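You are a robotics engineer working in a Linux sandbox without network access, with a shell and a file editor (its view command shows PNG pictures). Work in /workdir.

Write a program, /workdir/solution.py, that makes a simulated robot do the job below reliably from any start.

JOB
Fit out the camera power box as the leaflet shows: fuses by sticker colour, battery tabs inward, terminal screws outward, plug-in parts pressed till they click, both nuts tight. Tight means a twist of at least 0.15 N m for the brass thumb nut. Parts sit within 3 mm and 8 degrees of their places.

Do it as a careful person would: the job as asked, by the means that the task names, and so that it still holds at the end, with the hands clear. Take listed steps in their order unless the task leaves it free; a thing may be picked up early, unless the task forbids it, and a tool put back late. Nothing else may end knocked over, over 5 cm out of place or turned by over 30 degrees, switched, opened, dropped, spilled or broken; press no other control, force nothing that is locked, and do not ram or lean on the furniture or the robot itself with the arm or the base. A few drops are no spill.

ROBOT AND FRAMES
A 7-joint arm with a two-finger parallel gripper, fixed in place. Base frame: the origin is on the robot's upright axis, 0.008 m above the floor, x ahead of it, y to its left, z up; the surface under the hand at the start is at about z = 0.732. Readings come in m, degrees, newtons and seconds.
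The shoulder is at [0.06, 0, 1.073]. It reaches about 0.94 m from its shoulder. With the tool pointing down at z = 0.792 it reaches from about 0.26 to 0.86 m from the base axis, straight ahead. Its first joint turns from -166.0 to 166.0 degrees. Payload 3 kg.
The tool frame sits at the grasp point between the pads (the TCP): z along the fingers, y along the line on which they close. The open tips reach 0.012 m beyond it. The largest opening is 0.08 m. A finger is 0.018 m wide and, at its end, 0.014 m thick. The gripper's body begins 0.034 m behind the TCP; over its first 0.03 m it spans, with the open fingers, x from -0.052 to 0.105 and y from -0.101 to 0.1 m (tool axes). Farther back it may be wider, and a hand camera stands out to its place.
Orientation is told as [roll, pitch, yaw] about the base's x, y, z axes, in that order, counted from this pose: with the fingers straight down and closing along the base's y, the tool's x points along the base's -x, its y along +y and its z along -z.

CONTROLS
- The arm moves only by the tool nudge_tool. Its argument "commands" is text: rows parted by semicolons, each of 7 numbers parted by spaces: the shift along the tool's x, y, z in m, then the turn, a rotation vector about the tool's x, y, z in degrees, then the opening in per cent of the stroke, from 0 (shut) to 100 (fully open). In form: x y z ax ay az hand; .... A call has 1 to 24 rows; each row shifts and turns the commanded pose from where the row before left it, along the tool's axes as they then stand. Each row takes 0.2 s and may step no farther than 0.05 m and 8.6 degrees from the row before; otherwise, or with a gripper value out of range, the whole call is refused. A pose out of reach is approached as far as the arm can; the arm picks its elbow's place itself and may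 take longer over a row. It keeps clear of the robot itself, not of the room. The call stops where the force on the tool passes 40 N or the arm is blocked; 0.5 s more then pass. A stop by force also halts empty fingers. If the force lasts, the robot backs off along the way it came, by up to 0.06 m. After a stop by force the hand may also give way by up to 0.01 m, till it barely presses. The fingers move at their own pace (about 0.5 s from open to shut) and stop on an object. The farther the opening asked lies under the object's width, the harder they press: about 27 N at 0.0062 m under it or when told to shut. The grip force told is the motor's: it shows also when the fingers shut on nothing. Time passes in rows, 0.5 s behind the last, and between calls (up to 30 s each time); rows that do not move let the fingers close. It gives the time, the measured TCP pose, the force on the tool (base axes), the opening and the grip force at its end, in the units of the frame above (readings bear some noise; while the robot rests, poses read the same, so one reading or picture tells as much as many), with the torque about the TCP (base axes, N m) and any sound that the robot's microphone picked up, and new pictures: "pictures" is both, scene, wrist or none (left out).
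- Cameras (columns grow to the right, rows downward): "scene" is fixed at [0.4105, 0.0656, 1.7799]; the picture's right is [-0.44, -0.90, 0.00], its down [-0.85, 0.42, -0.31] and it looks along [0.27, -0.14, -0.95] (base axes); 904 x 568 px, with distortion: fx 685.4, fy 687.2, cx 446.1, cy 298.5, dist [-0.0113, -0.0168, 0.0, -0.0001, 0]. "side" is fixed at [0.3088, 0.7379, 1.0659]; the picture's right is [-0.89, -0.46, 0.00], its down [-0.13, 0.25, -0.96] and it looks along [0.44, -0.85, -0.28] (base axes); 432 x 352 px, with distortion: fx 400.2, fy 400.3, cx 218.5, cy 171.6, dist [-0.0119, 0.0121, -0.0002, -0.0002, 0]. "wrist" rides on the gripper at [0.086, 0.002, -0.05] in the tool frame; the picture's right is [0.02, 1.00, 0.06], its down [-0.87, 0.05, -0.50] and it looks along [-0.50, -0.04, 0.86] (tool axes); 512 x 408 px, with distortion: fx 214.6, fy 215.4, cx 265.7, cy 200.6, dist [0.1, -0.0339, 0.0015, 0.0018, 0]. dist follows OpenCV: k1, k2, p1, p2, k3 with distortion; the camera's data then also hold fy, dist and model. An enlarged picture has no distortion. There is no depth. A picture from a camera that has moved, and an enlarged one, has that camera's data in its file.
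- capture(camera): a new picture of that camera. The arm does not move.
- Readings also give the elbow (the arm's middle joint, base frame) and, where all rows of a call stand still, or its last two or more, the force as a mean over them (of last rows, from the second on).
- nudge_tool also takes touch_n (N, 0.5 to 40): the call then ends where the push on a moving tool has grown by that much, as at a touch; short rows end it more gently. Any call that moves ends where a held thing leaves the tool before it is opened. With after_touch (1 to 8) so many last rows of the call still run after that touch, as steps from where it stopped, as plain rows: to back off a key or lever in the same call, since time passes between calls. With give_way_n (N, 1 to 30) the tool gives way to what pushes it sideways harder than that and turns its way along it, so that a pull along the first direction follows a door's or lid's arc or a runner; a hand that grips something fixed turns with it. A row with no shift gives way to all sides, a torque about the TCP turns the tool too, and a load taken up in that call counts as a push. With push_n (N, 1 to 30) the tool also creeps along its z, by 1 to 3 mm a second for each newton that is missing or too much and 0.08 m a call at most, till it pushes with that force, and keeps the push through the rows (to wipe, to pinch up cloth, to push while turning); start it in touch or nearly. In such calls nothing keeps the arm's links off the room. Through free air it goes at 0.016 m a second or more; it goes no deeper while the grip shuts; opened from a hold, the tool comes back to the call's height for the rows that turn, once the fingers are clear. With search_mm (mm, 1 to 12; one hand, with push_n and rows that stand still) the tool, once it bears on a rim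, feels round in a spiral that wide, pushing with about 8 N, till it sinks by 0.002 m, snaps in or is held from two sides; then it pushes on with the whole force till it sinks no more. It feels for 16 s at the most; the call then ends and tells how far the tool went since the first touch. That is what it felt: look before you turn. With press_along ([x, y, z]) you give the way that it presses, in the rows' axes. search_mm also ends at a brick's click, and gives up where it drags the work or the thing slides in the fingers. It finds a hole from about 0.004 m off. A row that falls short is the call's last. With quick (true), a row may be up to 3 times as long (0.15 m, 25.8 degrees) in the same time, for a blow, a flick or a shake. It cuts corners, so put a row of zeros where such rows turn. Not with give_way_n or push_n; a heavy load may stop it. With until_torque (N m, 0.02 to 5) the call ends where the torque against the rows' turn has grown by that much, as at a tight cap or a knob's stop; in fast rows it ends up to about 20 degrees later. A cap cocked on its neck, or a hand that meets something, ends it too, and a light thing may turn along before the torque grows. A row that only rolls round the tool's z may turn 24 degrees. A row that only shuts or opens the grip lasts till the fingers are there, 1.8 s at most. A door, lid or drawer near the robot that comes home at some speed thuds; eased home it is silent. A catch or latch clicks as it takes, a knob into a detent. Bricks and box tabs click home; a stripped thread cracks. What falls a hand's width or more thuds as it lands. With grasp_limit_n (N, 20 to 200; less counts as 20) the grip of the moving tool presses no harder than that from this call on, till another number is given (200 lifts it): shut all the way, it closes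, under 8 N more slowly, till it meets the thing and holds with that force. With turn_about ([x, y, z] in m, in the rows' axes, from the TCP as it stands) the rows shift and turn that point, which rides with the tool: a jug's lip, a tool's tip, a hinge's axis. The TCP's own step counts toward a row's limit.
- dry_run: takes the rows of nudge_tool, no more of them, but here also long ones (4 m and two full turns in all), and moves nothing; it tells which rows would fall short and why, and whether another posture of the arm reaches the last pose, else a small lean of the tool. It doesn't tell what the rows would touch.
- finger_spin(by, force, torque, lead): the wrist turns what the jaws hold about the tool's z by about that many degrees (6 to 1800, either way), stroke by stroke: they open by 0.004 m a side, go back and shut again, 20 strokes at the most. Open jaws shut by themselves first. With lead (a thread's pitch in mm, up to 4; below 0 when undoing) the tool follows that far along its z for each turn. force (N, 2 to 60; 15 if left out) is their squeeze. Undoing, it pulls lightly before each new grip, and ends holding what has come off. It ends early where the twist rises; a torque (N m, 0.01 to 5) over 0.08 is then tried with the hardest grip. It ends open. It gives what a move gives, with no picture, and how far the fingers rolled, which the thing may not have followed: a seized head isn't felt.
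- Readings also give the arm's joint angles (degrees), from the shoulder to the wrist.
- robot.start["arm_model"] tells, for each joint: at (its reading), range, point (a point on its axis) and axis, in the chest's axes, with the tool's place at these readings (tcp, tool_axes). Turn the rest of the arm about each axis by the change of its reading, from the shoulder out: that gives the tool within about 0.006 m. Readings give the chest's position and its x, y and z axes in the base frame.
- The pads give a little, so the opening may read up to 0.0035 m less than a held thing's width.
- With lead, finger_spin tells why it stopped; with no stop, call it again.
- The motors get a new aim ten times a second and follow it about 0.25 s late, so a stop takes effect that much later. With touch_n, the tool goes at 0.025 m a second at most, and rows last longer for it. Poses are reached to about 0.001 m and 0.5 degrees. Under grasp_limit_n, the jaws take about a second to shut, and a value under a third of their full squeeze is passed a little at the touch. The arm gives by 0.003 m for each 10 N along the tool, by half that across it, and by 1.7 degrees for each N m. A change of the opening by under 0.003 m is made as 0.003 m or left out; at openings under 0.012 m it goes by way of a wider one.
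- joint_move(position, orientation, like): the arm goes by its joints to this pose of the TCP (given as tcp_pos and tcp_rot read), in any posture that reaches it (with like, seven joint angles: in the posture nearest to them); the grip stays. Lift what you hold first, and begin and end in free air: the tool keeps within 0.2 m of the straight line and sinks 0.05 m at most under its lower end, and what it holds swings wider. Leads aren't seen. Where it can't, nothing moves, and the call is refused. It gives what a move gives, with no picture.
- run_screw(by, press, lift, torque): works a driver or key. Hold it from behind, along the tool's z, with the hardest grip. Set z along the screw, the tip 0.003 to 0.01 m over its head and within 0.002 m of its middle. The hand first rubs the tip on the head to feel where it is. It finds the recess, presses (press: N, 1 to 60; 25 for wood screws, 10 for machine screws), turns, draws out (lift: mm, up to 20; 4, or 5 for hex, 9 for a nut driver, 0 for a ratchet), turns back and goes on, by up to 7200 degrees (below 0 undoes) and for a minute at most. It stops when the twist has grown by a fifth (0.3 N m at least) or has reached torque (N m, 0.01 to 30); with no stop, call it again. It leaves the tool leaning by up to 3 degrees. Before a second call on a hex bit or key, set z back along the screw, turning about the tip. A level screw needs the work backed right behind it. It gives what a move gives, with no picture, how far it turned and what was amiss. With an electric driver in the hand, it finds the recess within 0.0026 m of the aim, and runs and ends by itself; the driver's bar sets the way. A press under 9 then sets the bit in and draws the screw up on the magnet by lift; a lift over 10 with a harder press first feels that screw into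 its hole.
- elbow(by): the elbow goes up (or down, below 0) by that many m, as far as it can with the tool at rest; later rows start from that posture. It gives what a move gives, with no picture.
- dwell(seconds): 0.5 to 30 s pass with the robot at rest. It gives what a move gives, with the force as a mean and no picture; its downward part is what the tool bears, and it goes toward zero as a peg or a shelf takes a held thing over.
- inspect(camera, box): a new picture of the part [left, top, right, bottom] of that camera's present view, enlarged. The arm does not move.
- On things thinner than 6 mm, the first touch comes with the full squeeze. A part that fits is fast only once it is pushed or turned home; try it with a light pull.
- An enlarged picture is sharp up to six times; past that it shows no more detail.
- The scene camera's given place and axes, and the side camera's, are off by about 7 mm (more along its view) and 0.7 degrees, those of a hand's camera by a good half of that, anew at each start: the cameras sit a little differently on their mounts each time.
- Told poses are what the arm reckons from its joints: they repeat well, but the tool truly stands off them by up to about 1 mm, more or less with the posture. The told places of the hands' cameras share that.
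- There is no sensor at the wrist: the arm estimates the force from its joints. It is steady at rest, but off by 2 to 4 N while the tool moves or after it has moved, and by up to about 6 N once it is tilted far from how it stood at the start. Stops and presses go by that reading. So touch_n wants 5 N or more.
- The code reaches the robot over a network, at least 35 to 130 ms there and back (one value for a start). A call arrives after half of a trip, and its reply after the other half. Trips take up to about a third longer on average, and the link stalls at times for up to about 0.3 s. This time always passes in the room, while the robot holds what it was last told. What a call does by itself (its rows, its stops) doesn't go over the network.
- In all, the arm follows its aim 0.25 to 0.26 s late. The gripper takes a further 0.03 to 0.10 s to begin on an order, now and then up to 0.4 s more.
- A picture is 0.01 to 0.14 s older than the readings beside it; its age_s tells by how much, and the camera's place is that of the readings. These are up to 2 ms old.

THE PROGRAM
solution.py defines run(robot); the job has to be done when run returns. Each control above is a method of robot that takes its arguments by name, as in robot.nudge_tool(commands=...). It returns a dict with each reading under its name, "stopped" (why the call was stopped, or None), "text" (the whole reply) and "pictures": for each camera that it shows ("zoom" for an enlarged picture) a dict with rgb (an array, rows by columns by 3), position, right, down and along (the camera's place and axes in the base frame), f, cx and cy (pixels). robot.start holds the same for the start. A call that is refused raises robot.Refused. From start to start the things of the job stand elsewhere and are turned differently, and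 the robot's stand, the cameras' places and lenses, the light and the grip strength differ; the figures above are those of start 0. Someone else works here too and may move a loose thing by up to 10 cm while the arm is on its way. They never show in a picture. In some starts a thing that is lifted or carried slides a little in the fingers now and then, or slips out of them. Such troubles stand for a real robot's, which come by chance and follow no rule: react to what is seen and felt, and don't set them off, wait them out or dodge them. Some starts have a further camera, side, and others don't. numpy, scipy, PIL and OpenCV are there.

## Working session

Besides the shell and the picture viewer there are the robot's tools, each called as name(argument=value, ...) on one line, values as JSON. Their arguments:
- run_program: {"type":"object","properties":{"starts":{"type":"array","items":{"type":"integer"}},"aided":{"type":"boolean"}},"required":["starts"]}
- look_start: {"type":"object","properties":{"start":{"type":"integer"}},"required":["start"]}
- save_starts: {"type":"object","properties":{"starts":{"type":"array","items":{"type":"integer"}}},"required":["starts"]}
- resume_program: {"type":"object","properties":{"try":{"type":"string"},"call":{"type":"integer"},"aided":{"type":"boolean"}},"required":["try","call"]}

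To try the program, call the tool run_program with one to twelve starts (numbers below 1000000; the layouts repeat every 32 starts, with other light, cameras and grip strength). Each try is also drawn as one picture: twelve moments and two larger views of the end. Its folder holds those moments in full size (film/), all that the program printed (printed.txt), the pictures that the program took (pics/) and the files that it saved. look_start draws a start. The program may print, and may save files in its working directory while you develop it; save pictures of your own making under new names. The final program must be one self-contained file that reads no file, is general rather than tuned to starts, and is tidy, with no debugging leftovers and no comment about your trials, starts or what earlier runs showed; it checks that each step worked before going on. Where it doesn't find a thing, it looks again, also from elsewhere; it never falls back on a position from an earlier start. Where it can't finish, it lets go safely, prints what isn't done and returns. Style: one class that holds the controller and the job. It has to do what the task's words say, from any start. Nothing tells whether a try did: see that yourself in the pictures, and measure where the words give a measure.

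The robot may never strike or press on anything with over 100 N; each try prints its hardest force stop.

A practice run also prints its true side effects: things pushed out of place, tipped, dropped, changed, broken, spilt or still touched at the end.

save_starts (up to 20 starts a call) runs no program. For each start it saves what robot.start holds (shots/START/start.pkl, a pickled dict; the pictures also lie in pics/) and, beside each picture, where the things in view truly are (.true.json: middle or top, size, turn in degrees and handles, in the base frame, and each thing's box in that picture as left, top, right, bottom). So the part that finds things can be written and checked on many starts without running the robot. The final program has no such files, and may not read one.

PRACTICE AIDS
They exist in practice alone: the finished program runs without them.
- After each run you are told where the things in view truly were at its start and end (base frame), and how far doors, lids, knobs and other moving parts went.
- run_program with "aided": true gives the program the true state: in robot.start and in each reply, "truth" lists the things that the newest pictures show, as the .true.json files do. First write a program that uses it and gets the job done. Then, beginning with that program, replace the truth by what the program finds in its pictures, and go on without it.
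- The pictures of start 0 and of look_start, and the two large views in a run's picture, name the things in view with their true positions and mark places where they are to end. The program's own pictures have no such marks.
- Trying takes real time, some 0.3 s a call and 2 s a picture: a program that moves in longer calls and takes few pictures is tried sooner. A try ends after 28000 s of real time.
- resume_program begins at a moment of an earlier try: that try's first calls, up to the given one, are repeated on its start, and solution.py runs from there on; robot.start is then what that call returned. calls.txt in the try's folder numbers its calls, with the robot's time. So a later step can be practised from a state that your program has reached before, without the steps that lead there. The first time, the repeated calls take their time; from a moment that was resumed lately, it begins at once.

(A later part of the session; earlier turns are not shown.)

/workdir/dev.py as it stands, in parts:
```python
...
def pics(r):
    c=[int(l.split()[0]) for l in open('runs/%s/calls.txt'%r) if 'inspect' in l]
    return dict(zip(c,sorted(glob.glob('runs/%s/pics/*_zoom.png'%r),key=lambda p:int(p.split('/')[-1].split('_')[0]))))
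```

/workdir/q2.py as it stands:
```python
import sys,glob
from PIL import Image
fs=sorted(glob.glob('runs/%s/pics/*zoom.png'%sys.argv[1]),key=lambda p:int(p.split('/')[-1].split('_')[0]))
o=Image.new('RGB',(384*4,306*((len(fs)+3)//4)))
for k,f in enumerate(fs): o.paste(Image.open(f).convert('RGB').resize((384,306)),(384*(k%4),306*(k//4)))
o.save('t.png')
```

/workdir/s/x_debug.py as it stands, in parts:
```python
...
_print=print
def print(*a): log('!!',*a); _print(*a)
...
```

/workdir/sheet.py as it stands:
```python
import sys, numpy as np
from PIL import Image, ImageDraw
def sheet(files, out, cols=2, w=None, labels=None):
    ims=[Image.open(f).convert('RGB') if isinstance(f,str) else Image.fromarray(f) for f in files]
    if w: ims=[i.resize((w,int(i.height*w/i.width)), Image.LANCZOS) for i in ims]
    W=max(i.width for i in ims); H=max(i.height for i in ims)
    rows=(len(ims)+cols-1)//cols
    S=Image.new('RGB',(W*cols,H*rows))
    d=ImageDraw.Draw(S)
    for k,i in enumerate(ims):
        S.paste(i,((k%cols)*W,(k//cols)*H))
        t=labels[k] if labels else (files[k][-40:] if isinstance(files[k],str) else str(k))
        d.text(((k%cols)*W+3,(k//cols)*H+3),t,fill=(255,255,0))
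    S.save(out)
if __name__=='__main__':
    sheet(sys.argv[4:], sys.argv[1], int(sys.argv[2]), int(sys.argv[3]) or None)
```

run_program(starts=[80,81,82,83,84,85,77,96,97,99,100,101])

```text
start 80: the program ran to its end; ended at 2507 s after 1200 calls; force stops 0; side effects: none; picture: runs/059_start80/film.png
truly, at the start (base frame, m): stand-by battery middle [0.862, 0.224, 0.766], turned 83.0 degrees; battery strap middle [0.782, 0.158, 0.753], turned 140.0 degrees; orange fuse middle [0.477, 0.603, 0.744], turned 103.0 degrees; terminal block middle [0.311, 0.55, 0.749], turned 146.0 degrees; purple fuse middle [0.338, 0.69, 0.744], turned -14.0 degrees; terminal block middle [0.411, 0.472, 0.749], turned 62.0 degrees; red fuse middle [0.391, 0.619, 0.744], turned -165.0 degrees; terminal block middle [0.285, 0.604, 0.749], turned 18.0 degrees; red fuse middle [0.461, 0.632, 0.744], turned -168.0 degrees; terminal block middle [0.354, 0.541, 0.749], turned -51.0 degrees; orange fuse middle [0.504, 0.616, 0.744], turned 116.0 degrees; terminal block middle [0.441, 0.539, 0.749], turned 3.0 degrees; purple fuse middle [0.382, 0.761, 0.734], turned -48.0 degrees; terminal block middle [0.339, 0.45, 0.739], turned 161.0 degrees; relay middle [0.795, 0.256, 0.755], turned 51.0 degrees; supply module middle [0.584, 0.684, 0.756], turned 135.0 degrees
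truly, at the end (base frame, m): stand-by battery middle [0.696, 0.38, 0.77], turned -49.0 degrees; battery strap middle [0.696, 0.38, 0.798], turned 130.0 degrees; orange fuse middle [0.604, 0.379, 0.767], turned -50.0 degrees; terminal block middle [0.571, 0.351, 0.767], turned -50.0 degrees; purple fuse middle [0.54, 0.453, 0.767], turned -50.0 degrees; terminal block middle [0.508, 0.426, 0.767], turned -50.0 degrees; red fuse middle [0.582, 0.403, 0.767], turned -50.0 degrees; terminal block middle [0.55, 0.376, 0.767], turned -49.0 degrees; red fuse middle [0.561, 0.428, 0.767], turned -50.0 degrees; terminal block middle [0.529, 0.401, 0.767], turned -50.0 degrees; orange fuse middle [0.519, 0.478, 0.767], turned -50.0 degrees; terminal block middle [0.487, 0.45, 0.767], turned -50.0 degrees; purple fuse middle [0.625, 0.354, 0.767], turned -50.0 degrees; terminal block middle [0.592, 0.326, 0.767], turned -50.0 degrees; relay middle [0.649, 0.29, 0.769], turned 130.0 degrees; supply module middle [0.596, 0.496, 0.76], turned 130.0 degrees
Trying again: the supply did not go in
Trying again: the supply slipped out of the fingers
Trying again: the purple fuse slipped out of the fingers
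The power box is fitted out.

start 81: the program ran to its end; ended at 2145 s after 993 calls; force stops 1, the hardest at 40 N; side effects: none; picture: runs/059_start81/film.png
truly, at the start (base frame, m): stand-by battery middle [0.719, -0.422, 0.784], turned 58.0 degrees; battery strap middle [0.63, -0.406, 0.77], turned -115.0 degrees; orange fuse middle [0.723, 0.225, 0.761], turned -109.0 degrees; terminal block middle [0.571, 0.27, 0.766], turned -6.0 degrees; purple fuse middle [0.676, 0.166, 0.761], turned -104.0 degrees; terminal block middle [0.597, 0.193, 0.766], turned 176.0 degrees; red fuse middle [0.675, 0.112, 0.761], turned -19.0 degrees; terminal block middle [0.494, 0.185, 0.756], turned 169.0 degrees; red fuse middle [0.648, 0.061, 0.769], turned -90.0 degrees; terminal block middle [0.516, 0.299, 0.756], turned -104.0 degrees; orange fuse middle [0.641, 0.113, 0.761], turned -73.0 degrees; terminal block middle [0.539, 0.257, 0.766], turned -118.0 degrees; purple fuse middle [0.666, 0.22, 0.761], turned -91.0 degrees; terminal block middle [0.526, 0.068, 0.766], turned 104.0 degrees; relay middle [0.578, -0.374, 0.772], turned 112.0 degrees; supply module middle [0.749, 0.134, 0.773], turned -157.0 degrees
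truly, at the end (base frame, m): stand-by battery middle [0.714, -0.201, 0.787], turned -91.0 degrees; battery strap middle [0.715, -0.199, 0.816], turned -91.0 degrees; orange fuse middle [0.645, -0.141, 0.784], turned -90.0 degrees; terminal block middle [0.604, -0.043, 0.784], turned -90.0 degrees; purple fuse middle [0.645, -0.173, 0.784], turned -90.0 degrees; terminal block middle [0.603, -0.076, 0.784], turned -91.0 degrees; red fuse middle [0.645, -0.109, 0.784], turned -90.0 degrees; terminal block middle [0.603, -0.173, 0.784], turned -90.0 degrees; red fuse middle [0.645, -0.076, 0.785], turned -91.0 degrees; terminal block middle [0.603, -0.141, 0.784], turned -90.0 degrees; orange fuse middle [0.646, -0.011, 0.784], turned -91.0 degrees; terminal block middle [0.603, -0.108, 0.784], turned -91.0 degrees; purple fuse middle [0.645, -0.044, 0.784], turned -90.0 degrees; terminal block middle [0.604, -0.011, 0.784], turned -90.0 degrees; relay middle [0.622, -0.237, 0.785], turned 180.0 degrees; supply module middle [0.716, -0.047, 0.777], turned -91.0 degrees
The power box is fitted out.

start 82: the program ran to its end; ended at 2191 s after 1032 calls; force stops 1, the hardest at 46 N; side effects: none; picture: runs/059_start82/film.png
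truly, at the start (base frame, m): stand-by battery middle [0.793, 0.304, 0.774], turned 81.0 degrees; battery strap middle [0.73, 0.232, 0.76], turned -45.0 degrees; orange fuse middle [0.408, 0.654, 0.751], turned -4.0 degrees; terminal block middle [0.261, 0.489, 0.746], turned 164.0 degrees; purple fuse middle [0.3, 0.65, 0.751], turned 46.0 degrees; terminal block middle [0.243, 0.69, 0.756], turned 153.0 degrees; red fuse middle [0.327, 0.72, 0.751], turned 83.0 degrees; terminal block middle [0.317, 0.593, 0.756], turned -136.0 degrees; red fuse middle [0.404, 0.583, 0.759], turned -45.0 degrees; terminal block middle [0.258, 0.575, 0.756], turned -39.0 degrees; orange fuse middle [0.353, 0.634, 0.759], turned -45.0 degrees; terminal block middle [0.208, 0.718, 0.747], turned 4.0 degrees; purple fuse middle [0.352, 0.68, 0.751], turned 21.0 degrees; terminal block middle [0.288, 0.518, 0.756], turned 160.0 degrees; relay middle [0.688, 0.324, 0.762], turned -157.0 degrees; supply module middle [0.461, 0.764, 0.763], turned -38.0 degrees
truly, at the end (base frame, m): stand-by battery middle [0.634, 0.441, 0.778], turned -45.0 degrees; battery strap middle [0.635, 0.44, 0.807], turned -45.0 degrees; orange fuse middle [0.541, 0.43, 0.775], turned -44.0 degrees; terminal block middle [0.535, 0.376, 0.775], turned -45.0 degrees; purple fuse middle [0.565, 0.407, 0.775], turned -44.0 degrees; terminal block middle [0.487, 0.422, 0.775], turned -45.0 degrees; red fuse middle [0.517, 0.453, 0.775], turned -45.0 degrees; terminal block middle [0.416, 0.492, 0.775], turned -45.0 degrees; red fuse middle [0.493, 0.476, 0.775], turned -45.0 degrees; terminal block middle [0.511, 0.399, 0.775], turned -44.0 degrees; orange fuse middle [0.446, 0.523, 0.775], turned -45.0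 degrees; terminal block middle [0.464, 0.446, 0.775], turned -44.0 degrees; purple fuse middle [0.47, 0.499, 0.775], turned -45.0 degrees; terminal block middle [0.44, 0.469, 0.775], turned -45.0 degrees; relay middle [0.596, 0.345, 0.776], turned 136.0 degrees; supply module middle [0.523, 0.549, 0.767], turned -44.0 degrees
The power box is fitted out.

start 83: the program ran to its end; ended at 2220 s after 1028 calls; force stops 1, the hardest at 40 N; side effects: none; picture: runs/059_start83/film.png
truly, at the start (base frame, m): stand-by battery middle [0.866, 0.271, 0.776], turned 81.0 degrees; battery strap middle [0.818, 0.198, 0.763], turned -32.0 degrees; orange fuse middle [0.448, 0.632, 0.753], turned 111.0 degrees; terminal block middle [0.361, 0.522, 0.758], turned 89.0 degrees; purple fuse middle [0.402, 0.74, 0.753], turned 1.0 degrees; terminal block middle [0.368, 0.555, 0.758], turned -167.0 degrees; red fuse middle [0.474, 0.61, 0.753], turned -139.0 degrees; terminal block middle [0.263, 0.613, 0.758], turned -173.0 degrees; red fuse middle [0.493, 0.534, 0.753], turned -180.0 degrees; terminal block middle [0.382, 0.609, 0.758], turned -134.0 degrees; orange fuse middle [0.338, 0.685, 0.753], turned -81.0 degrees; terminal block middle [0.306, 0.613, 0.758], turned -165.0 degrees; purple fuse middle [0.497, 0.637, 0.753], turned -161.0 degrees; terminal block middle [0.411, 0.488, 0.758], turned 7.0 degrees; relay middle [0.692, 0.216, 0.765], turned 28.0 degrees; supply module middle [0.555, 0.676, 0.766], turned 139.0 degrees
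truly, at the end (base frame, m): stand-by battery middle [0.729, 0.415, 0.78], turned -46.0 degrees; battery strap middle [0.729, 0.416, 0.809], turned -46.0 degrees; orange fuse middle [0.542, 0.503, 0.777], turned -46.0 degrees; terminal block middle [0.627, 0.354, 0.777], turned -46.0 degrees; purple fuse middle [0.658, 0.384, 0.777], turned -46.0 degrees; terminal block middle [0.581, 0.402, 0.777], turned -45.0 degrees; red fuse middle [0.589, 0.456, 0.777], turned -46.0 degrees; terminal block middle [0.604, 0.378, 0.777], turned -46.0 degrees; red fuse middle [0.612, 0.432, 0.777], turned -46.0 degrees; terminal block middle [0.535, 0.449, 0.777], turned -46.0 degrees; orange fuse middle [0.635, 0.408, 0.777], turned -46.0 degrees; terminal block middle [0.558, 0.425, 0.777], turned -46.0 degrees; purple fuse middle [0.566, 0.479, 0.777], turned -46.0 degrees; terminal block middle [0.511, 0.473, 0.777], turned -46.0 degrees; relay middle [0.688, 0.322, 0.778], turned -46.0 degrees; supply module middle [0.619, 0.527, 0.77], turned 134.0 degrees
The power box is fitted out.

start 84: the program ran to its end; ended at 2289 s after 1130 calls; force stops 0; side effects: none; picture: runs/059_start84/film.png
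truly, at the start (base frame, m): stand-by battery middle [0.764, -0.329, 0.783], turned 3.0 degrees; battery strap middle [0.618, -0.416, 0.768], turned -64.0 degrees; orange fuse middle [0.662, 0.199, 0.768], turned -92.0 degrees; terminal block middle [0.51, 0.311, 0.755], turned 45.0 degrees; purple fuse middle [0.719, 0.292, 0.759], turned -174.0 degrees; terminal block middle [0.629, 0.241, 0.764], turned 18.0 degrees; red fuse middle [0.698, 0.214, 0.759], turned -108.0 degrees; terminal block middle [0.501, 0.116, 0.755], turned 64.0 degrees; red fuse middle [0.649, 0.146, 0.759], turned -18.0 degrees; terminal block middle [0.606, 0.302, 0.764], turned -65.0 degrees; orange fuse middle [0.709, 0.245, 0.759], turned -111.0 degrees; terminal block middle [0.617, 0.176, 0.764], turned 96.0 degrees; purple fuse middle [0.697, 0.169, 0.759], turned -73.0 degrees; terminal block middle [0.558, 0.144, 0.764], turned -82.0 degrees; relay middle [0.519, -0.298, 0.771], turned 162.0 degrees; supply module middle [0.753, 0.171, 0.772], turned 76.0 degrees
truly, at the end (base frame, m): stand-by battery middle [0.717, -0.179, 0.786], turned -92.0 degrees; battery strap middle [0.717, -0.179, 0.816], turned -92.0 degrees; orange fuse middle [0.651, 0.017, 0.784], turned -92.0 degrees; terminal block middle [0.604, -0.081, 0.783], turned -92.0 degrees; purple fuse middle [0.645, -0.15, 0.784], turned -92.0 degrees; terminal block middle [0.605, -0.048, 0.783], turned -92.0 degrees; red fuse middle [0.647, -0.083, 0.784], turned -92.0 degrees; terminal block middle [0.601, -0.148, 0.783], turned -92.0 degrees; red fuse middle [0.648, -0.05, 0.784], turned -92.0 degrees; terminal block middle [0.606, -0.015, 0.783], turned -92.0 degrees; orange fuse middle [0.646, -0.116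, 0.784], turned -92.0 degrees; terminal block middle [0.603, -0.115, 0.783], turned -92.0 degrees; purple fuse middle [0.649, -0.016, 0.784], turned -92.0 degrees; terminal block middle [0.608, 0.019, 0.783], turned -92.0 degrees; relay middle [0.619, -0.215, 0.785], turned 178.0 degrees; supply module middle [0.722, -0.022, 0.776], turned 88.0 degrees
Trying again: the terminal slipped out of the fingers
Trying again: the terminal slipped out of the fingers
The power box is fitted out.

start 85: the program ran to its end; ended at 2026 s after 965 calls; force stops 0; side effects: none; picture: runs/059_start85/film.png
truly, at the start (base frame, m): stand-by battery middle [0.716, -0.312, 0.771], turned 174.0 degrees; battery strap middle [0.609, -0.257, 0.758], turned 98.0 degrees; orange fuse middle [0.669, 0.287, 0.757], turned -94.0 degrees; terminal block middle [0.488, 0.227, 0.744], turned 65.0 degrees; purple fuse middle [0.673, 0.431, 0.74], turned -141.0 degrees; terminal block middle [0.621, 0.187, 0.754], turned 89.0 degrees; red fuse middle [0.664, 0.219, 0.757], turned -94.0 degrees; terminal block middle [0.602, 0.406, 0.744], turned 117.0 degrees; red fuse middle [0.661, 0.185, 0.757], turned -94.0 degrees; terminal block middle [0.546, 0.308, 0.754], turned -35.0 degrees; orange fuse middle [0.666, 0.253, 0.757], turned -94.0 degrees; terminal block middle [0.578, 0.285, 0.754], turned -1.0 degrees; purple fuse middle [0.704, 0.338, 0.749], turned -15.0 degrees; terminal block middle [0.636, 0.304, 0.754], turned -62.0 degrees; relay middle [0.569, -0.307, 0.76], turned -64.0 degrees; supply module middle [0.788, 0.195, 0.76], turned 115.0 degrees
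truly, at the end (base frame, m): stand-by battery middle [0.707, -0.072, 0.774], turned -95.0 degrees; battery strap middle [0.708, -0.071, 0.802], turned 85.0 degrees; orange fuse middle [0.644, -0.01, 0.772], turned -95.0 degrees; terminal block middle [0.603, -0.006, 0.771], turned -95.0 degrees; purple fuse middle [0.641, -0.041, 0.772], turned -95.0 degrees; terminal block middle [0.613, 0.119, 0.771], turned -94.0 degrees; red fuse middle [0.649, 0.053, 0.772], turned -95.0 degrees; terminal block middle [0.601, -0.038, 0.771], turned -94.0 degrees; red fuse middle [0.646, 0.022, 0.772], turned -95.0 degrees; terminal block middle [0.606, 0.025, 0.771], turned -94.0 degrees; orange fuse middle [0.654, 0.116, 0.772], turned -95.0 degrees; terminal block middle [0.608, 0.056, 0.771], turned -95.0 degrees; purple fuse middle [0.652, 0.084, 0.772], turned -95.0 degrees; terminal block middle [0.611, 0.088, 0.771], turned -95.0 degrees; relay middle [0.615, -0.101, 0.773], turned -5.0 degrees; supply module middle [0.719, 0.076, 0.764], turned 85.0 degrees
Trying again: the fingers did not take the purple fuse
Trying again: the terminal slipped out of the fingers
Trying again: the terminal slipped out of the fingers
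The power box is fitted out.

start 77: the program ran to its end; ended at 2278 s after 1063 calls; force stops 1, the hardest at 40 N; side effects: none; picture: runs/059_start77/film.png
truly, at the start (base frame, m): stand-by battery middle [0.847, 0.253, 0.78], turned -179.0 degrees; battery strap middle [0.774, 0.186, 0.767], turned -48.0 degrees; orange fuse middle [0.397, 0.681, 0.757], turned 68.0 degrees; terminal block middle [0.365, 0.453, 0.762], turned -17.0 degrees; purple fuse middle [0.448, 0.611, 0.757], turned 116.0 degrees; terminal block middle [0.246, 0.577, 0.762], turned 4.0 degrees; red fuse middle [0.376, 0.735, 0.757], turned 118.0 degrees; terminal block middle [0.399, 0.555, 0.762], turned -13.0 degrees; red fuse middle [0.433, 0.54, 0.757], turned -65.0 degrees; terminal block middle [0.264, 0.65, 0.762], turned 18.0 degrees; orange fuse middle [0.393, 0.598, 0.757], turned -120.0 degrees; terminal block middle [0.303, 0.431, 0.752], turned -28.0 degrees; purple fuse middle [0.39, 0.643, 0.757], turned 122.0 degrees; terminal block middle [0.352, 0.492, 0.762], turned 132.0 degrees; relay middle [0.656, 0.183, 0.769], turned 121.0 degrees; supply module middle [0.499, 0.669, 0.769], turned 141.0 degrees
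truly, at the end (base frame, m): stand-by battery middle [0.684, 0.385, 0.784], turned -48.0 degrees; battery strap middle [0.684, 0.386, 0.813], turned -48.0 degrees; orange fuse middle [0.59, 0.38, 0.782], turned 132.0 degrees; terminal block middle [0.515, 0.401, 0.781], turned -48.0 degrees; purple fuse middle [0.524, 0.454, 0.781], turned -48.0 degrees; terminal block middle [0.581, 0.328, 0.781], turned -48.0 degrees; red fuse middle [0.569, 0.405, 0.781], turned -48.0 degrees; terminal block middle [0.47, 0.45, 0.781], turned -47.0 degrees; red fuse middle [0.546, 0.43, 0.781], turned -48.0 degrees; terminal block middle [0.559, 0.352, 0.781], turned -48.0 degrees; orange fuse middle [0.502, 0.479, 0.781], turned -48.0 degrees; terminal block middle [0.537, 0.377, 0.781], turned -49.0 degrees; purple fuse middle [0.612, 0.356, 0.781], turned -48.0 degrees; terminal block middle [0.492, 0.426, 0.781], turned -48.0 degrees; relay middle [0.639, 0.293, 0.782], turned 42.0 degrees; supply module middle [0.58, 0.5, 0.773], turned 132.0 degrees
Trying again: the orange fuse slipped out of the fingers
Trying again: the orange fuse slipped out of the fingers
The power box is fitted out.

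start 96: the program ran to its end; ended at 1996 s after 924 calls; force stops 0; side effects: none; picture: runs/059_start96/film.png
truly, at the start (base frame, m): stand-by battery middle [0.741, -0.416, 0.766], turned 170.0 degrees; battery strap middle [0.628, -0.403, 0.753], turned 87.0 degrees; orange fuse middle [0.733, 0.228, 0.744], turned -131.0 degrees; terminal block middle [0.54, 0.314, 0.739], turned 101.0 degrees; purple fuse middle [0.777, 0.293, 0.741], turned 87.0 degrees; terminal block middle [0.508, 0.102, 0.739], turned 22.0 degrees; red fuse middle [0.668, 0.18, 0.744], turned 140.0 degrees; terminal block middle [0.65, 0.278, 0.749], turned 37.0 degrees; red fuse middle [0.685, 0.082, 0.752], turned -94.0 degrees; terminal block middle [0.575, 0.277, 0.749], turned -84.0 degrees; orange fuse middle [0.737, 0.262, 0.744], turned 152.0 degrees; terminal block middle [0.648, 0.097, 0.749], turned 129.0 degrees; purple fuse middle [0.732, 0.185, 0.744], turned 154.0 degrees; terminal block middle [0.59, 0.212, 0.749], turned 50.0 degrees; relay middle [0.685, -0.301, 0.755], turned 40.0 degrees; supply module middle [0.821, 0.094, 0.756], turned 173.0 degrees
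truly, at the end (base frame, m): stand-by battery middle [0.738, -0.185, 0.77], turned -93.0 degrees; battery strap middle [0.739, -0.185, 0.799], turned 86.0 degrees; orange fuse middle [0.67, -0.121, 0.767], turned -94.0 degrees; terminal block middle [0.626, -0.151, 0.767], turned -94.0 degrees; purple fuse middle [0.668, -0.154, 0.768], turned -93.0 degrees; terminal block middle [0.634, -0.02, 0.767], turned -94.0 degrees; red fuse middle [0.673, -0.089, 0.767], turned 86.0 degrees; terminal block middle [0.632, -0.053, 0.767], turned -94.0 degrees; red fuse middle [0.674, -0.056, 0.767], turned -93.0 degrees; terminal block middle [0.63, -0.086, 0.767], turned -94.0 degrees; orange fuse middle [0.679, 0.01, 0.767], turned -94.0 degrees; terminal block middle [0.637, 0.012, 0.767], turned -94.0 degrees; purple fuse middle [0.677, -0.023, 0.767], turned -93.0 degrees; terminal block middle [0.628, -0.119, 0.767], turned -94.0 degrees; relay middle [0.642, -0.217, 0.768], turned -3.0 degrees; supply module middle [0.748, -0.031, 0.76], turned 86.0 degrees
The power box is fitted out.

start 97: the program ran to its end; ended at 2396 s after 1213 calls; force stops 0; side effects: none; picture: runs/059_start97/film.png
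truly, at the start (base frame, m): stand-by battery middle [0.758, 0.395, 0.783], turned 81.0 degrees; battery strap middle [0.657, 0.307, 0.769], turned 114.0 degrees; orange fuse middle [0.238, 0.795, 0.76], turned -145.0 degrees; terminal block middle [0.214, 0.584, 0.765], turned -5.0 degrees; purple fuse middle [0.152, 0.817, 0.751], turned 107.0 degrees; terminal block middle [0.251, 0.672, 0.765], turned -128.0 degrees; red fuse middle [0.3, 0.685, 0.769], turned -44.0 degrees; terminal block middle [0.179, 0.56, 0.756], turned -57.0 degrees; red fuse middle [0.324, 0.661, 0.769], turned -44.0 degrees; terminal block middle [0.271, 0.629, 0.765], turned 90.0 degrees; orange fuse middle [0.29, 0.66, 0.76], turned 66.0 degrees; terminal block middle [0.115, 0.794, 0.756], turned -105.0 degrees; purple fuse middle [0.199, 0.752, 0.76], turned -163.0 degrees; terminal block middle [0.111, 0.621, 0.756], turned -155.0 degrees; relay middle [0.541, 0.327, 0.771], turned -112.0 degrees; supply module middle [0.335, 0.825, 0.772], turned -35.0 degrees
truly, at the end (base frame, m): stand-by battery middle [0.554, 0.528, 0.786], turned -44.0 degrees; battery strap middle [0.555, 0.529, 0.814], turned 136.0 degrees; orange fuse middle [0.465, 0.519, 0.784], turned -44.0 degrees; terminal block middle [0.39, 0.533, 0.783], turned -44.0 degrees; purple fuse middle [0.488, 0.496, 0.784], turned -44.0 degrees; terminal block middle [0.344, 0.577, 0.783], turned -44.0 degrees; red fuse middle [0.419, 0.562, 0.784], turned -44.0 degrees; terminal block middle [0.413, 0.511, 0.783], turned -44.0 degrees; red fuse middle [0.442, 0.54, 0.784], turned -44.0 degrees; terminal block middle [0.367, 0.555, 0.783], turned -44.0 degrees; orange fuse middle [0.372, 0.607, 0.784], turned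 -43.0 degrees; terminal block middle [0.436, 0.488, 0.783], turned -44.0 degrees; purple fuse middle [0.395, 0.584, 0.784], turned -44.0 degrees; terminal block middle [0.459, 0.466, 0.783], turned -44.0 degrees; relay middle [0.518, 0.437, 0.786], turned -134.0 degrees; supply module middle [0.446, 0.633, 0.776], turned -44.0 degrees
Trying again: the fingers did not take the supply
Trying again: the orange fuse is no longer where it was
The power box is fitted out.

start 99: the program ran to its end; ended at 2211 s after 1059 calls; force stops 1, the hardest at 57 N; side effects: none; picture: runs/059_start99/film.png
truly, at the start (base frame, m): stand-by battery middle [0.744, -0.456, 0.767], turned 64.0 degrees; battery strap middle [0.666, -0.5, 0.754], turned 82.0 degrees; orange fuse middle [0.683, 0.176, 0.745], turned 32.0 degrees; terminal block middle [0.536, 0.093, 0.74], turned 83.0 degrees; purple fuse middle [0.829, 0.206, 0.735], turned 111.0 degrees; terminal block middle [0.628, 0.04, 0.75], turned 162.0 degrees; red fuse middle [0.734, 0.039, 0.745], turned 179.0 degrees; terminal block middle [0.634, 0.107, 0.75], turned 114.0 degrees; red fuse middle [0.706, 0.092, 0.745], turned -47.0 degrees; terminal block middle [0.569, 0.032, 0.75], turned 82.0 degrees; orange fuse middle [0.684, 0.037, 0.753], turned -92.0 degrees; terminal block middle [0.5, 0.091, 0.74], turned -105.0 degrees; purple fuse middle [0.658, -0.046, 0.745], turned -163.0 degrees; terminal block middle [0.632, 0.202, 0.741], turned -39.0 degrees; relay middle [0.571, -0.437, 0.756], turned -155.0 degrees; supply module middle [0.814, 0.042, 0.757], turned 74.0 degrees
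truly, at the end (base frame, m): stand-by battery middle [0.743, -0.294, 0.771], turned -92.0 degrees; battery strap middle [0.743, -0.295, 0.799], turned 88.0 degrees; orange fuse middle [0.674, -0.234, 0.769], turned -92.0 degrees; terminal block middle [0.632, -0.232, 0.768], turned -92.0 degrees; purple fuse middle [0.678, -0.137, 0.769], turned 88.0 degrees; terminal block middle [0.633, -0.2, 0.768], turned -92.0 degrees; red fuse middle [0.676, -0.169, 0.768], turned -92.0 degrees; terminal block middle [0.634, -0.168, 0.768], turned -92.0 degrees; red fuse middle [0.675, -0.201, 0.768], turned -92.0 degrees; terminal block middle [0.636, -0.103, 0.768], turned -91.0 degrees; orange fuse middle [0.678, -0.104, 0.768], turned -92.0 degrees; terminal block middle [0.631, -0.265, 0.768], turned -92.0 degrees; purple fuse middle [0.673, -0.266, 0.768], turned -92.0 degrees; terminal block middle [0.635, -0.135, 0.768], turned -92.0 degrees; relay middle [0.649, -0.329, 0.77], turned 178.0 degrees; supply module middle [0.747, -0.142, 0.761], turned 88.0 degrees
Trying again: the purple fuse slipped out of the fingers
Trying again: the purple fuse slipped out of the fingers
The power box is fitted out.

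start 100: the program ran to its end; ended at 2465 s after 1210 calls; force stops 1, the hardest at 50 N; side effects: none; picture: runs/059_start100/film.png
truly, at the start (base frame, m): stand-by battery middle [0.818, 0.365, 0.777], turned 64.0 degrees; battery strap middle [0.735, 0.241, 0.764], turned 129.0 degrees; orange fuse middle [0.417, 0.595, 0.754], turned -113.0 degrees; terminal block middle [0.151, 0.675, 0.752], turned 142.0 degrees; purple fuse middle [0.275, 0.763, 0.754], turned -97.0 degrees; terminal block middle [0.29, 0.594, 0.759], turned 72.0 degrees; red fuse middle [0.392, 0.647, 0.763], turned -47.0 degrees; terminal block middle [0.275, 0.729, 0.759], turned 66.0 degrees; red fuse middle [0.392, 0.757, 0.754], turned -156.0 degrees; terminal block middle [0.224, 0.722, 0.759], turned -83.0 degrees; orange fuse middle [0.367, 0.673, 0.763], turned -47.0 degrees; terminal block middle [0.221, 0.685, 0.759], turned -105.0 degrees; purple fuse middle [0.318, 0.75, 0.754], turned -179.0 degrees; terminal block middle [0.3, 0.671, 0.759], turned 18.0 degrees; relay middle [0.666, 0.21, 0.766], turned -85.0 degrees; supply module middle [0.469, 0.738, 0.767], turned -139.0 degrees
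truly, at the end (base frame, m): stand-by battery middle [0.655, 0.475, 0.781], turned -47.0 degrees; battery strap middle [0.656, 0.474, 0.811], turned 133.0 degrees; orange fuse middle [0.56, 0.468, 0.778], turned -47.0 degrees; terminal block middle [0.528, 0.437, 0.778], turned -47.0 degrees; purple fuse middle [0.583, 0.443, 0.778], turned -47.0 degrees; terminal block middle [0.435, 0.535, 0.778], turned -47.0 degrees; red fuse middle [0.513, 0.516, 0.779], turned -47.0 degrees; terminal block middle [0.459, 0.511, 0.778], turned -47.0 degrees; red fuse middle [0.537, 0.492, 0.778], turned -47.0 degrees; terminal block middle [0.482, 0.486, 0.778], turned -46.0 degrees; orange fuse middle [0.467, 0.565, 0.778], turned -47.0 degrees; terminal block middle [0.505, 0.462, 0.778], turned -46.0 degrees; purple fuse middle [0.49, 0.541, 0.779], turned -47.0 degrees; terminal block middle [0.551, 0.413, 0.778], turned -46.0 degrees; relay middle [0.612, 0.379, 0.779], turned -137.0 degrees; supply module middle [0.545, 0.589, 0.771], turned 133.0 degrees
Trying again: the nut slipped out of the fingers
Trying again: the nut slipped out of the fingers
Trying again: the nut slipped out of the fingers
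Trying again: the terminal is no longer where it was
The power box is fitted out.

start 101: the program ran to its end; ended at 2138 s after 1016 calls; force stops 0; side effects: none; picture: runs/059_start101/film.png
truly, at the start (base frame, m): stand-by battery middle [0.797, 0.373, 0.781], turned 132.0 degrees; battery strap middle [0.752, 0.287, 0.767], turned 124.0 degrees; orange fuse middle [0.291, 0.686, 0.766], turned -39.0 degrees; terminal block middle [0.266, 0.54, 0.762], turned 71.0 degrees; purple fuse middle [0.19, 0.753, 0.747], turned 40.0 degrees; terminal block middle [0.164, 0.727, 0.753], turned 106.0 degrees; red fuse middle [0.319, 0.716, 0.757], turned 162.0 degrees; terminal block middle [0.18, 0.692, 0.762], turned -52.0 degrees; red fuse middle [0.372, 0.656, 0.757], turned 43.0 degrees; terminal block middle [0.206, 0.607, 0.762], turned -92.0 degrees; orange fuse middle [0.342, 0.688, 0.757], turned -138.0 degrees; terminal block middle [0.322, 0.515, 0.762], turned 64.0 degrees; purple fuse middle [0.36, 0.598, 0.757], turned -20.0 degrees; terminal block middle [0.142, 0.65, 0.762], turned 43.0 degrees; relay middle [0.625, 0.285, 0.769], turned 8.0 degrees; supply module middle [0.411, 0.763, 0.77], turned -116.0 degrees
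truly, at the end (base frame, m): stand-by battery middle [0.631, 0.504, 0.785], turned -39.0 degrees; battery strap middle [0.632, 0.504, 0.814], turned 141.0 degrees; orange fuse middle [0.434, 0.569, 0.782], turned -39.0 degrees; terminal block middle [0.432, 0.514, 0.781], turned -39.0 degrees; purple fuse middle [0.564, 0.464, 0.782], turned -39.0 degrees; terminal block middle [0.458, 0.493, 0.781], turned -39.0 degrees; red fuse middle [0.486, 0.527, 0.782], turned 141.0 degrees; terminal block middle [0.485, 0.472, 0.781], turned -39.0 degrees; red fuse middle [0.512, 0.506, 0.782], turned -39.0 degrees; terminal block middle [0.537, 0.43, 0.781], turned -39.0 degrees; orange fuse middle [0.538, 0.485, 0.782], turned -39.0 degrees; terminal block middle [0.406, 0.535, 0.781], turned -39.0 degrees; purple fuse middle [0.46, 0.548, 0.782], turned -39.0 degrees; terminal block middle [0.511, 0.451, 0.781], turned -39.0 degrees; relay middle [0.601, 0.405, 0.783], turned -39.0 degrees; supply module middle [0.508, 0.603, 0.775], turned -39.0 degrees
The power box is fitted out.
```

```bash
cd /workdir; for d in runs/059_*; do echo -n "${d#runs/059_} "; grep -E "spin" $d/log.txt | sed -E "s/^[0-9]+ +spin //; s/\['stopped: the twist.*/T/; s/\[\]//; s/ \['/:/; s/\.0'\] //" | tr '\n' ' '; echo; done; for d in runs/059_*; do grep -hE "BOX" $d/log.txt | awk -F'[][, ]+' '{a=sqrt($3*$3+$4*$4); if(a>m)m=a} END{printf "%.1f ", m}'; done; echo; grep -h -E ">>" runs/059_*/log.txt | sed -E 's/^[0-9]+ +//; s/-?[0-9.]+/N/g' | cut -c1-130 | sort | uniq -c | sort -rn | head -20; grep -h END runs/059_*/log.txt
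```

```text
start100 560:560 560:560 560:560 560:560 560:560 560:560 700:256T 70:17T 700:230T 70:2T 700:2T 70:1T 
start101 560:560 560:560 560:560 560:560 560:560 560:560 700:307T 70:17T 700:282T 70:70 700:21T 70:70 
start77 560:560 560:560 560:560 560:560 560:560 560:560 700:410T 70:17T 700:344T 70:17T 700:1T 70:70 
start80 560:560 560:560 560:560 560:560 560:560 560:560 700:667T 70:70 700:590T 70:17T 700:31T 70:70 
start81 560:560 560:560 560:560 700:700 700:342T 70:2T 560:560 560:560 560:182T 700:700 700:568T 70:70 
start82 560:560 560:560 560:560 560:560 560:560 560:560 700:700 700:28T 70:2T 700:621T 70:2T 700:0T 70:70 
start83 560:560 560:560 560:560 560:560 560:560 560:560 700:549T 70:2T 700:542T 70:1T 700:154T 70:21T 
start84 560:560 560:560 560:560 560:560 560:560 560:560 700:318T 70:17T 700:302T 70:51T 700:2T 70:1T 
start85 560:560 560:560 560:560 560:560 560:560 560:560 700:328T 70:17T 700:292T 70:17T 700:1T 70:58T 
start96 560:560 560:538 560:539 560:560 560:560 560:560 700:410T 70:17T 700:463T 70:1T 700:31T 70:70 
start97 560:560 560:560 560:560 560:560 560:560 560:560 700:410T 70:17T 700:369T 70:47T 700:2T 70:70 
start99 560:560 560:560 560:560 560:560 560:560 560:560 700:627T 70:1T 700:564T 70:37T 700:2T 70:1T 
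0.8 0.5 0.6 5.7 0.4 2.3 4.7 0.9 0.4 0.4 2.4 0.4 
    173 >> the tool went since the first touch: [N, N, N]
    171 >> stopped in row N: it sank and bears again, or is held from two sides; the commanded pose is now the measured one
    169 >> heard: snap
     13 >> stopped in row N: the held thing left the tool; the commanded pose is now the measured one
      6 >> stopped in row N: the force on the tool passed its limit at N N (the readings are from after the stop); the commanded pose is n
      1 >> heard: pop
1210 END done 18 scale 0.989 sim 2465 real 3112 cpu 174
1016 END done 18 scale 0.989 sim 2138 real 2888 cpu 156
1063 END done 18 scale 0.972 sim 2278 real 3053 cpu 166
1200 END done 18 scale 0.959 sim 2507 real 3283 cpu 187
993 END done 18 scale 0.953 sim 2145 real 2955 cpu 151
1032 END done 18 scale 0.975 sim 2191 real 2999 cpu 154
1028 END done 18 scale 0.976 sim 2220 real 3010 cpu 150
1130 END done 18 scale 0.984 sim 2289 real 2994 cpu 182
965 END done 18 scale 0.925 sim 2026 real 2777 cpu 146
924 END done 18 scale 0.966 sim 1996 real 2854 cpu 144
1213 END done 18 scale 0.939 sim 2396 real 3169 cpu 169
1059 END done 18 scale 0.950 sim 2211 real 2998 cpu 170
```

```bash
cd /workdir && for s in 99 100 82; do grep -n -B4 -A2 -E "passed|limit" runs/059_start$s/log.txt | cut -c1-190 | head -14; echo; done; ls runs/059_start99/film | tail -4
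```

```text
138-598   study [-345.   23.    0.] red fuse 0.67 up [0.0, -0.0, 1.0] moved [-0.3 -0.2  0.2] 4
139-598 MOVE red fuse [-345.   22.    1.] seat t0/r-0>t0/r0 cy o8,8 [-17.  22.  16.] t=1367
140-607     >> the tool went since the first touch: [-0.0005, 0.0001, -0.0053]
141-607     >> heard: snap
142:607     >> stopped in row 4: the force on the tool passed its limit at 57 N (the readings are from after the stop); the commanded pose is now the measured one
143-607   plug_in True True calls 4 [-0.2  0.5  1.2] [2.4 0.2 0.2]
144-613   study [-17.  22.  17.] red fuse 0.71 up [-0.0, -0.0, 1.0] moved [ 0.2 -0.4 -0.4] 0

163-725   study [-271.   23.   -1.] red fuse 0.72 up [0.0, -0.0, 1.0] moved [0.1 0.1 0.8] 8
164-725 MOVE red fuse [-271.   23.   -0.] seat t-0/r-0>t0/r0 cy o8,8 [17. 22. 16.] t=1576
165-738     >> the tool went since the first touch: [-0.0004, -0.0002, -0.0055]
166-738     >> heard: snap
167:738     >> stopped in row 4: the force on the tool passed its limit at 50 N (the readings are from after the stop); the commanded pose is now the measured one
168-738   plug_in True True calls 7 [ 0.4 -0.3  0.6] [-1.2 -0.3  2.3]
169-744   study [17. 21. 16.] red fuse 0.71 up [0.0, 0.0, 1.0] moved [-0.1  0.6  0.3] 1

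93-397   plug_in True False calls 7 [ 0.6 -0.9  2.8] [-2.4 -1.5  2.2]
94-403   study [152.  -2.  17.] relay 0.91 up [0.0, 0.0, 1.0] moved [-0.2  0.   0.6] 2
95-403   PRESS_HOME
96-411     >> heard: snap
97:411     >> stopped in row 2: the force on the tool passed its limit at 46 N (the readings are from after the stop); the commanded pose is now the measured one
98-412   press 3.7:-1/1 3.6:2/3 3.6:8/3 3.5:12/3 3.4:16/5 0.4:-0/1 0.4:2/0
99-416   study [152.  -2.  17.] relay 0.94 up [0.0, 0.0, 1.0] moved [-0.3  0.8 -3.5] 1

08_1303s.png
09_1605s.png
10_1877s.png
11_2211s.png
```

```bash
cd /workdir && grep -l "pop" runs/059_*/log.txt; grep -h -B12 -A10 "heard: pop" runs/059_*/log.txt | cut -c1-200; grep -A22 "MOVE nut.*seat" runs/059_start81/log.txt | grep -E "nut|feel" | cut -c1-160
```

```text
runs/059_start97/log.txt
586   BOX [0.35, -0.11] -0.01 0.77
591   study [-326.   65.  -12.] orange fuse 0.79 up [0.0, 1.0, 0.0] moved [-0.1 -0.3 -0.1] 0
591 MOVE orange fuse [-326.   65.  -12.] table t-16/r0>t-16/r0 cx o8,8 [ 390. -180.  -21.] t=1290
607   study [ 391. -180.  -21.] orange fuse 0.70 up [0.0, 1.0, -0.0] moved [-0.9 -0.3 -0.6] 0
607 MOVE orange fuse [ 390. -180.  -22.] holder t50/r0>t-36/r-0 cx o8,8 [-345.   23.    0.] t=1323
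619   feel_in True calls 7 [ 0.1  0.3 -0.3] [-2.  -0.5  0.3]
625   study [-345.   24.   -0.] orange fuse 0.76 up [-0.0, 0.0, 1.0] moved [0.1 0.2 0.7] 4
625 MOVE orange fuse [-345.   24.    1.] seat t-0/r0>t-0/r-0 cy o8,8 [-85.  22.  16.] t=1355
637     >> the tool went since the first touch: [0.0002, 0.0008, -0.005]
637     >> heard: snap
637     >> stopped in row 4: it sank and bears again, or is held from two sides; the commanded pose is now the measured one
637   plug_in True True calls 7 [0.3 0.7 2.1] [-1.  -2.1  3.2]
639     >> heard: pop
643   study [-85.  22.  18.] orange fuse 0.04 
647   study [-85.  22.  18.] orange fuse 0.11 
647 !! Trying again: the orange fuse is no longer where it was
651   BOX [1.47, -1.95] 0.68 0.78
651 search
661   study [-548.    3.  -16.] orange fuse 0.00 
668   study [-526.  -14.  -16.] orange fuse 0.00 
673   study [-560.   -5.  -16.] orange fuse 0.00 
677   study [-571.   10.  -16.] orange fuse 0.00 
681   study [-554.   25.  -16.] orange fuse 0.00 
263 MOVE nut [ 323. -102.   -4.] seat t-0/r-0>t-0/r-0 cx o8,8 [51. 95. 60.] t=405
274   feel_in True calls 6 [0.1 0.5 1.4] [-0.5  1.2  0.3]
286   study [51. 95. 60.] nut 0.70 up [0.01, -0.02, 1.0] moved [-0.1  0.3  3.1] 2
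309   study [51. 96. 63.] nut 0.70 up [0.0, -0.0, 1.0] moved [-0.3 -0.4 -2.8] 8
309   DONE nut [-0.5  0.1  0.3] 9.0
317   study [ 444. -144.  -13.] nut 0.81 up [-0.0, 0.0, 1.0] moved [-0.2 -0.  -0.2] 1
317 MOVE nut [ 444. -144.  -14.] seat t0/r-0>t0/r0 cy o8,8 [173.  95.  60.] t=691
325   feel_in True calls 3 [ 0.4 -0.2  1.2] [-0.1  1.5  0.1]
337   study [173.  95.  60.] nut 0.71 up [0.0, 0.0, 1.0] moved [-0.1  0.3  3.9] 8
360   study [173.  96.  64.] nut 0.71 up [-0.0, -0.0, 1.0] moved [-0.3 -0.4 -3.2] 7
360   DONE nut [-0.2 -0.   0.7] 14.8
```

```bash
cd /workdir && grep -h -A24 "^681 " runs/059_start97/log.txt | cut -c1-160; sed -n 635,642p runs/059_start97/calls.txt; python - <<'E'
from dev import *
p=pics('059_start97'); c=[k for k in p if 636<k<649]
print(c); sheet([p[k] for k in c[:4]],'t.png',4,380,[str(k) for k in c[:4]])
E
```

```text
681   study [-554.   25.  -16.] orange fuse 0.00 
685   study [-545.   19.  -16.] orange fuse 0.00 
692   study [-408.   36.  -16.] orange fuse 0.77 up [-0.1, 0.95, 0.3]
703 search end, missing []
707   BOX [0.08, -0.16] -0.03 0.77
714   study [-406.   20.  -22.] purple fuse 0.72 up [-0.0, -1.0, -0.0] moved [-0.6  0.2  0.5] 0
714 MOVE purple fuse [-407.   20.  -21.] holder t45/r0>t-37/r-0 cx o5,8 [-273.   29.    0.] t=1481
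725   feel_in True calls 4 [ 0.5  0.2 -0.1] [-0.7 -3.4  2.8]
733   study [-273.   29.    0.] purple fuse 0.73 up [-0.0, 0.0, 1.0] moved [-0.6 -0.3  0.6] 8
733 MOVE purple fuse [-273.   29.    1.] seat t0/r0>t-0/r0 cy o8,8 [85. 22. 16.] t=1514
746     >> the tool went since the first touch: [0.0004, 0.0007, -0.0062]
746     >> heard: snap
746     >> stopped in row 4: it sank and bears again, or is held from two sides; the commanded pose is now the measured one
746   plug_in True True calls 7 [-0.5  1.4  0.7] [-0.2 -0.4  1.8]
752   study [85. 23. 16.] purple fuse 0.72 up [-0.0, -0.0, 1.0] moved [-0.  -0.7  0.3] 1
752   DONE purple fuse [0.6 0.4 1. ] 0.0
756   BOX [0.05, 0.27] -0.0 0.76
760   study [-186.   -0.  -13.] orange fuse 0.66 up [0.0, -1.0, -0.0] moved [ 0.1 -0.2  0.4] 0
760 MOVE orange fuse [-186.   -0.  -12.] table t-0/r0>t-0/r-0 cx o5,8 [ 390. -180.  -21.] t=1561
778   study [ 388. -180.  -21.] orange fuse 0.71 up [-0.0, -1.0, -0.0] moved [ 0.3 -0.3  0.3] 1
778 MOVE orange fuse [ 389. -180.  -21.] holder t50/r0>t-32/r-0 cx o8,8 [-310.   29.    0.] t=1588
790   feel_in True calls 7 [-0.   0.6 -0.9] [-1.  -1.7  0.2]
796   study [-310.   30.   -1.] orange fuse 0.76 up [0.0, -0.0, 1.0] moved [ 0.6 -0.1  1.1] 8
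796 MOVE orange fuse [-309.   29.    0.] seat t-0/r-0>t0/r0 cy o8,8 [-85.  22.  16.] t=1623
810     >> the tool went since the first touch: [-0.0004, -0.0001, -0.0043]
635 1369.6 s nudge_tool
636 1371.4 s nudge_tool
637 1377.8 s nudge_tool
638 1378.7 s nudge_tool
639 1379.7 s nudge_tool
640 1384.9 s nudge_tool
641 1384.9 s inspect
642 1386.8 s nudge_tool
[641, 643, 645, 647]
```

View /workdir/t.png

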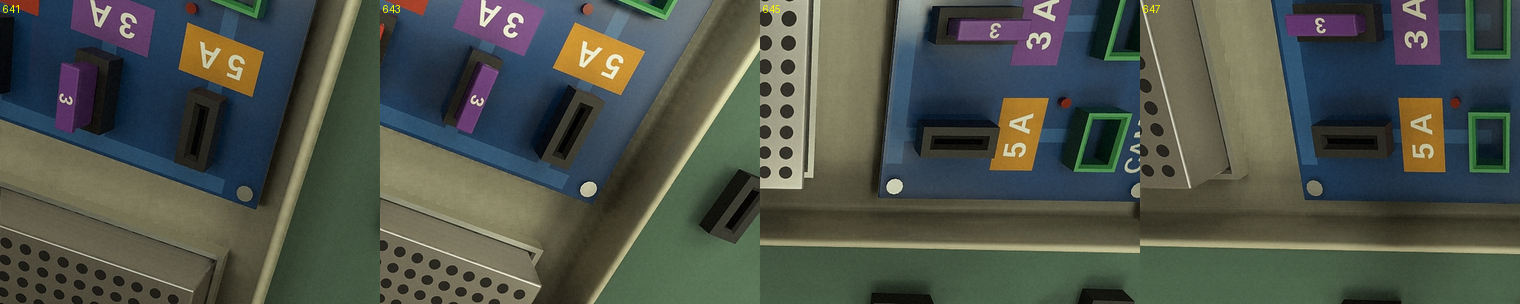

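```bash
cd /workdir && cat > s/x_t.py <<'E'
def run(robot):
    def show(r):
        _print(r['tcp_pos'],r['tcp_rot'],r['force'],r['finger_gap'],r['gripper_force'],[l for l in r['text'].split('\n') if 'stopp' in l or 'heard' in l])
        robot.inspect(camera='wrist',box=[190,215,325,323])
    r=robot.start; show(r); g=r['finger_gap']/0.0008
    for dz in (0,0.002,0.003):
        show(robot.nudge_tool(commands='0 0 %f 0 0 0 %f'%(-dz,max(g,16))))
E
./mk s/x_t.py
```

```text
1913 solution.py
```

resume_program(try="059_start97", call=638)

```text
start 97: the program ran to its end; ended at 1381 s after 7 calls; force stops 0; side effects: psu fuse0 is still touched; picture: runs/060_start97/film.png
truly, at the start (base frame, m): stand-by battery middle [0.758, 0.395, 0.783], turned 81.0 degrees; battery strap middle [0.657, 0.307, 0.769], turned 114.0 degrees; orange fuse middle [0.238, 0.795, 0.76], turned -145.0 degrees; terminal block middle [0.214, 0.584, 0.765], turned -5.0 degrees; purple fuse middle [0.152, 0.817, 0.751], turned 107.0 degrees; terminal block middle [0.251, 0.672, 0.765], turned -128.0 degrees; red fuse middle [0.3, 0.685, 0.769], turned -44.0 degrees; terminal block middle [0.179, 0.56, 0.756], turned -57.0 degrees; red fuse middle [0.324, 0.661, 0.769], turned -44.0 degrees; terminal block middle [0.271, 0.629, 0.765], turned 90.0 degrees; orange fuse middle [0.29, 0.66, 0.76], turned 66.0 degrees; terminal block middle [0.115, 0.794, 0.756], turned -105.0 degrees; purple fuse middle [0.199, 0.752, 0.76], turned -163.0 degrees; terminal block middle [0.111, 0.621, 0.756], turned -155.0 degrees; relay middle [0.541, 0.327, 0.771], turned -112.0 degrees; supply module middle [0.335, 0.825, 0.772], turned -35.0 degrees
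truly, at the end (base frame, m): stand-by battery middle [0.554, 0.529, 0.786], turned -45.0 degrees; battery strap middle [0.555, 0.53, 0.814], turned 136.0 degrees; orange fuse middle [0.374, 0.609, 0.784], turned -45.0 degrees; terminal block middle [0.214, 0.584, 0.765], turned -5.0 degrees; purple fuse middle [0.152, 0.817, 0.751], turned 107.0 degrees; terminal block middle [0.251, 0.672, 0.765], turned -128.0 degrees; red fuse middle [0.419, 0.565, 0.784], turned -44.0 degrees; terminal block middle [0.179, 0.56, 0.756], turned -57.0 degrees; red fuse middle [0.442, 0.543, 0.784], turned -44.0 degrees; terminal block middle [0.271, 0.629, 0.765], turned 90.0 degrees; orange fuse middle [0.29, 0.66, 0.76], turned 66.0 degrees; terminal block middle [0.115, 0.794, 0.756], turned -105.0 degrees; purple fuse middle [0.396, 0.587, 0.784], turned -44.0 degrees; terminal block middle [0.111, 0.621, 0.756], turned -155.0 degrees; relay middle [0.517, 0.438, 0.786], turned -134.0 degrees; supply module middle [0.447, 0.635, 0.776], turned -45.0 degrees
[0.3701, 0.6107, 0.7976] [0.1, 0.3, -134.7] [-5.4, 1.9, 2.7] 0.0126 0.1 []
[0.3702, 0.6107, 0.7976] [0.1, 0.3, -134.7] [-5.5, 1.7, 2.8] 0.0126 0.0 []
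[0.3702, 0.6106, 0.7976] [0.0, 0.4, -134.7] [-2.6, 5.7, -1.6] 0.0123 0.1 []
[0.3702, 0.6106, 0.7976] [0.1, 0.3, -134.7] [-3.0, 5.8, -6.2] 0.0123 0.0 []
```

```bash
cd /workdir && ./mk && python q2.py 060_start97
```

```text
1906 solution.py
```

View /workdir/t.png

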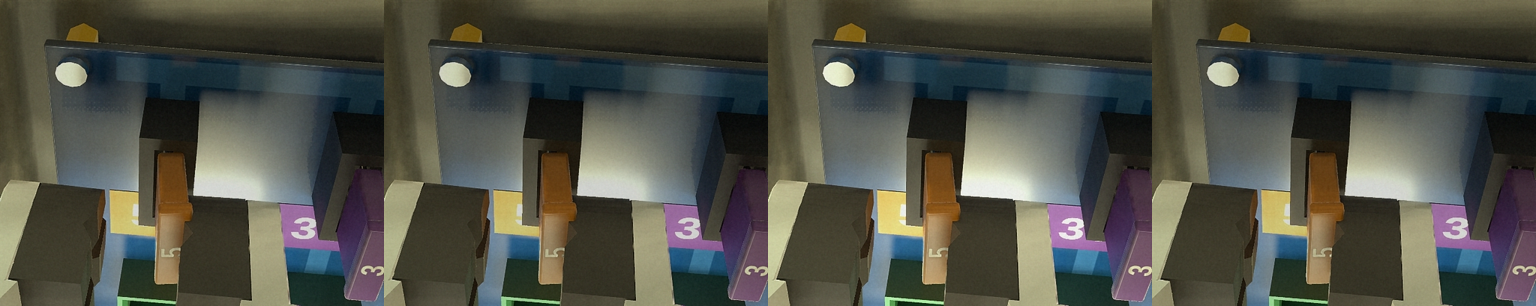

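```bash
cd /workdir && grep -c "heard: pop" runs/0[2-5]*/log.txt | grep -v ":0"; cat > s/x_t.py <<'E'
def run(robot):
    def show(r,pic=True):
        _print(r['tcp_pos'],r['tcp_rot'],r['force'],r['finger_gap'],r['gripper_force'],[l for l in r['text'].split('\n') if 'stopp' in l or 'heard' in l])
        if pic: robot.inspect(camera='wrist',box=[190,215,325,323])
    r=robot.start; show(r,0)
    show(robot.nudge_tool(commands='0 0 0 0 0 0 0',grasp_limit_n=20))
    show(robot.nudge_tool(commands='0 0 0 0 0 0 16'))
    show(robot.nudge_tool(commands='0 0 -0.001 0 0 0 0'))
    show(robot.nudge_tool(commands='0 0 0 0 0 0 16'))
E
./mk s/x_t.py
```

```text
runs/059_start97/log.txt:1
1915 solution.py
```

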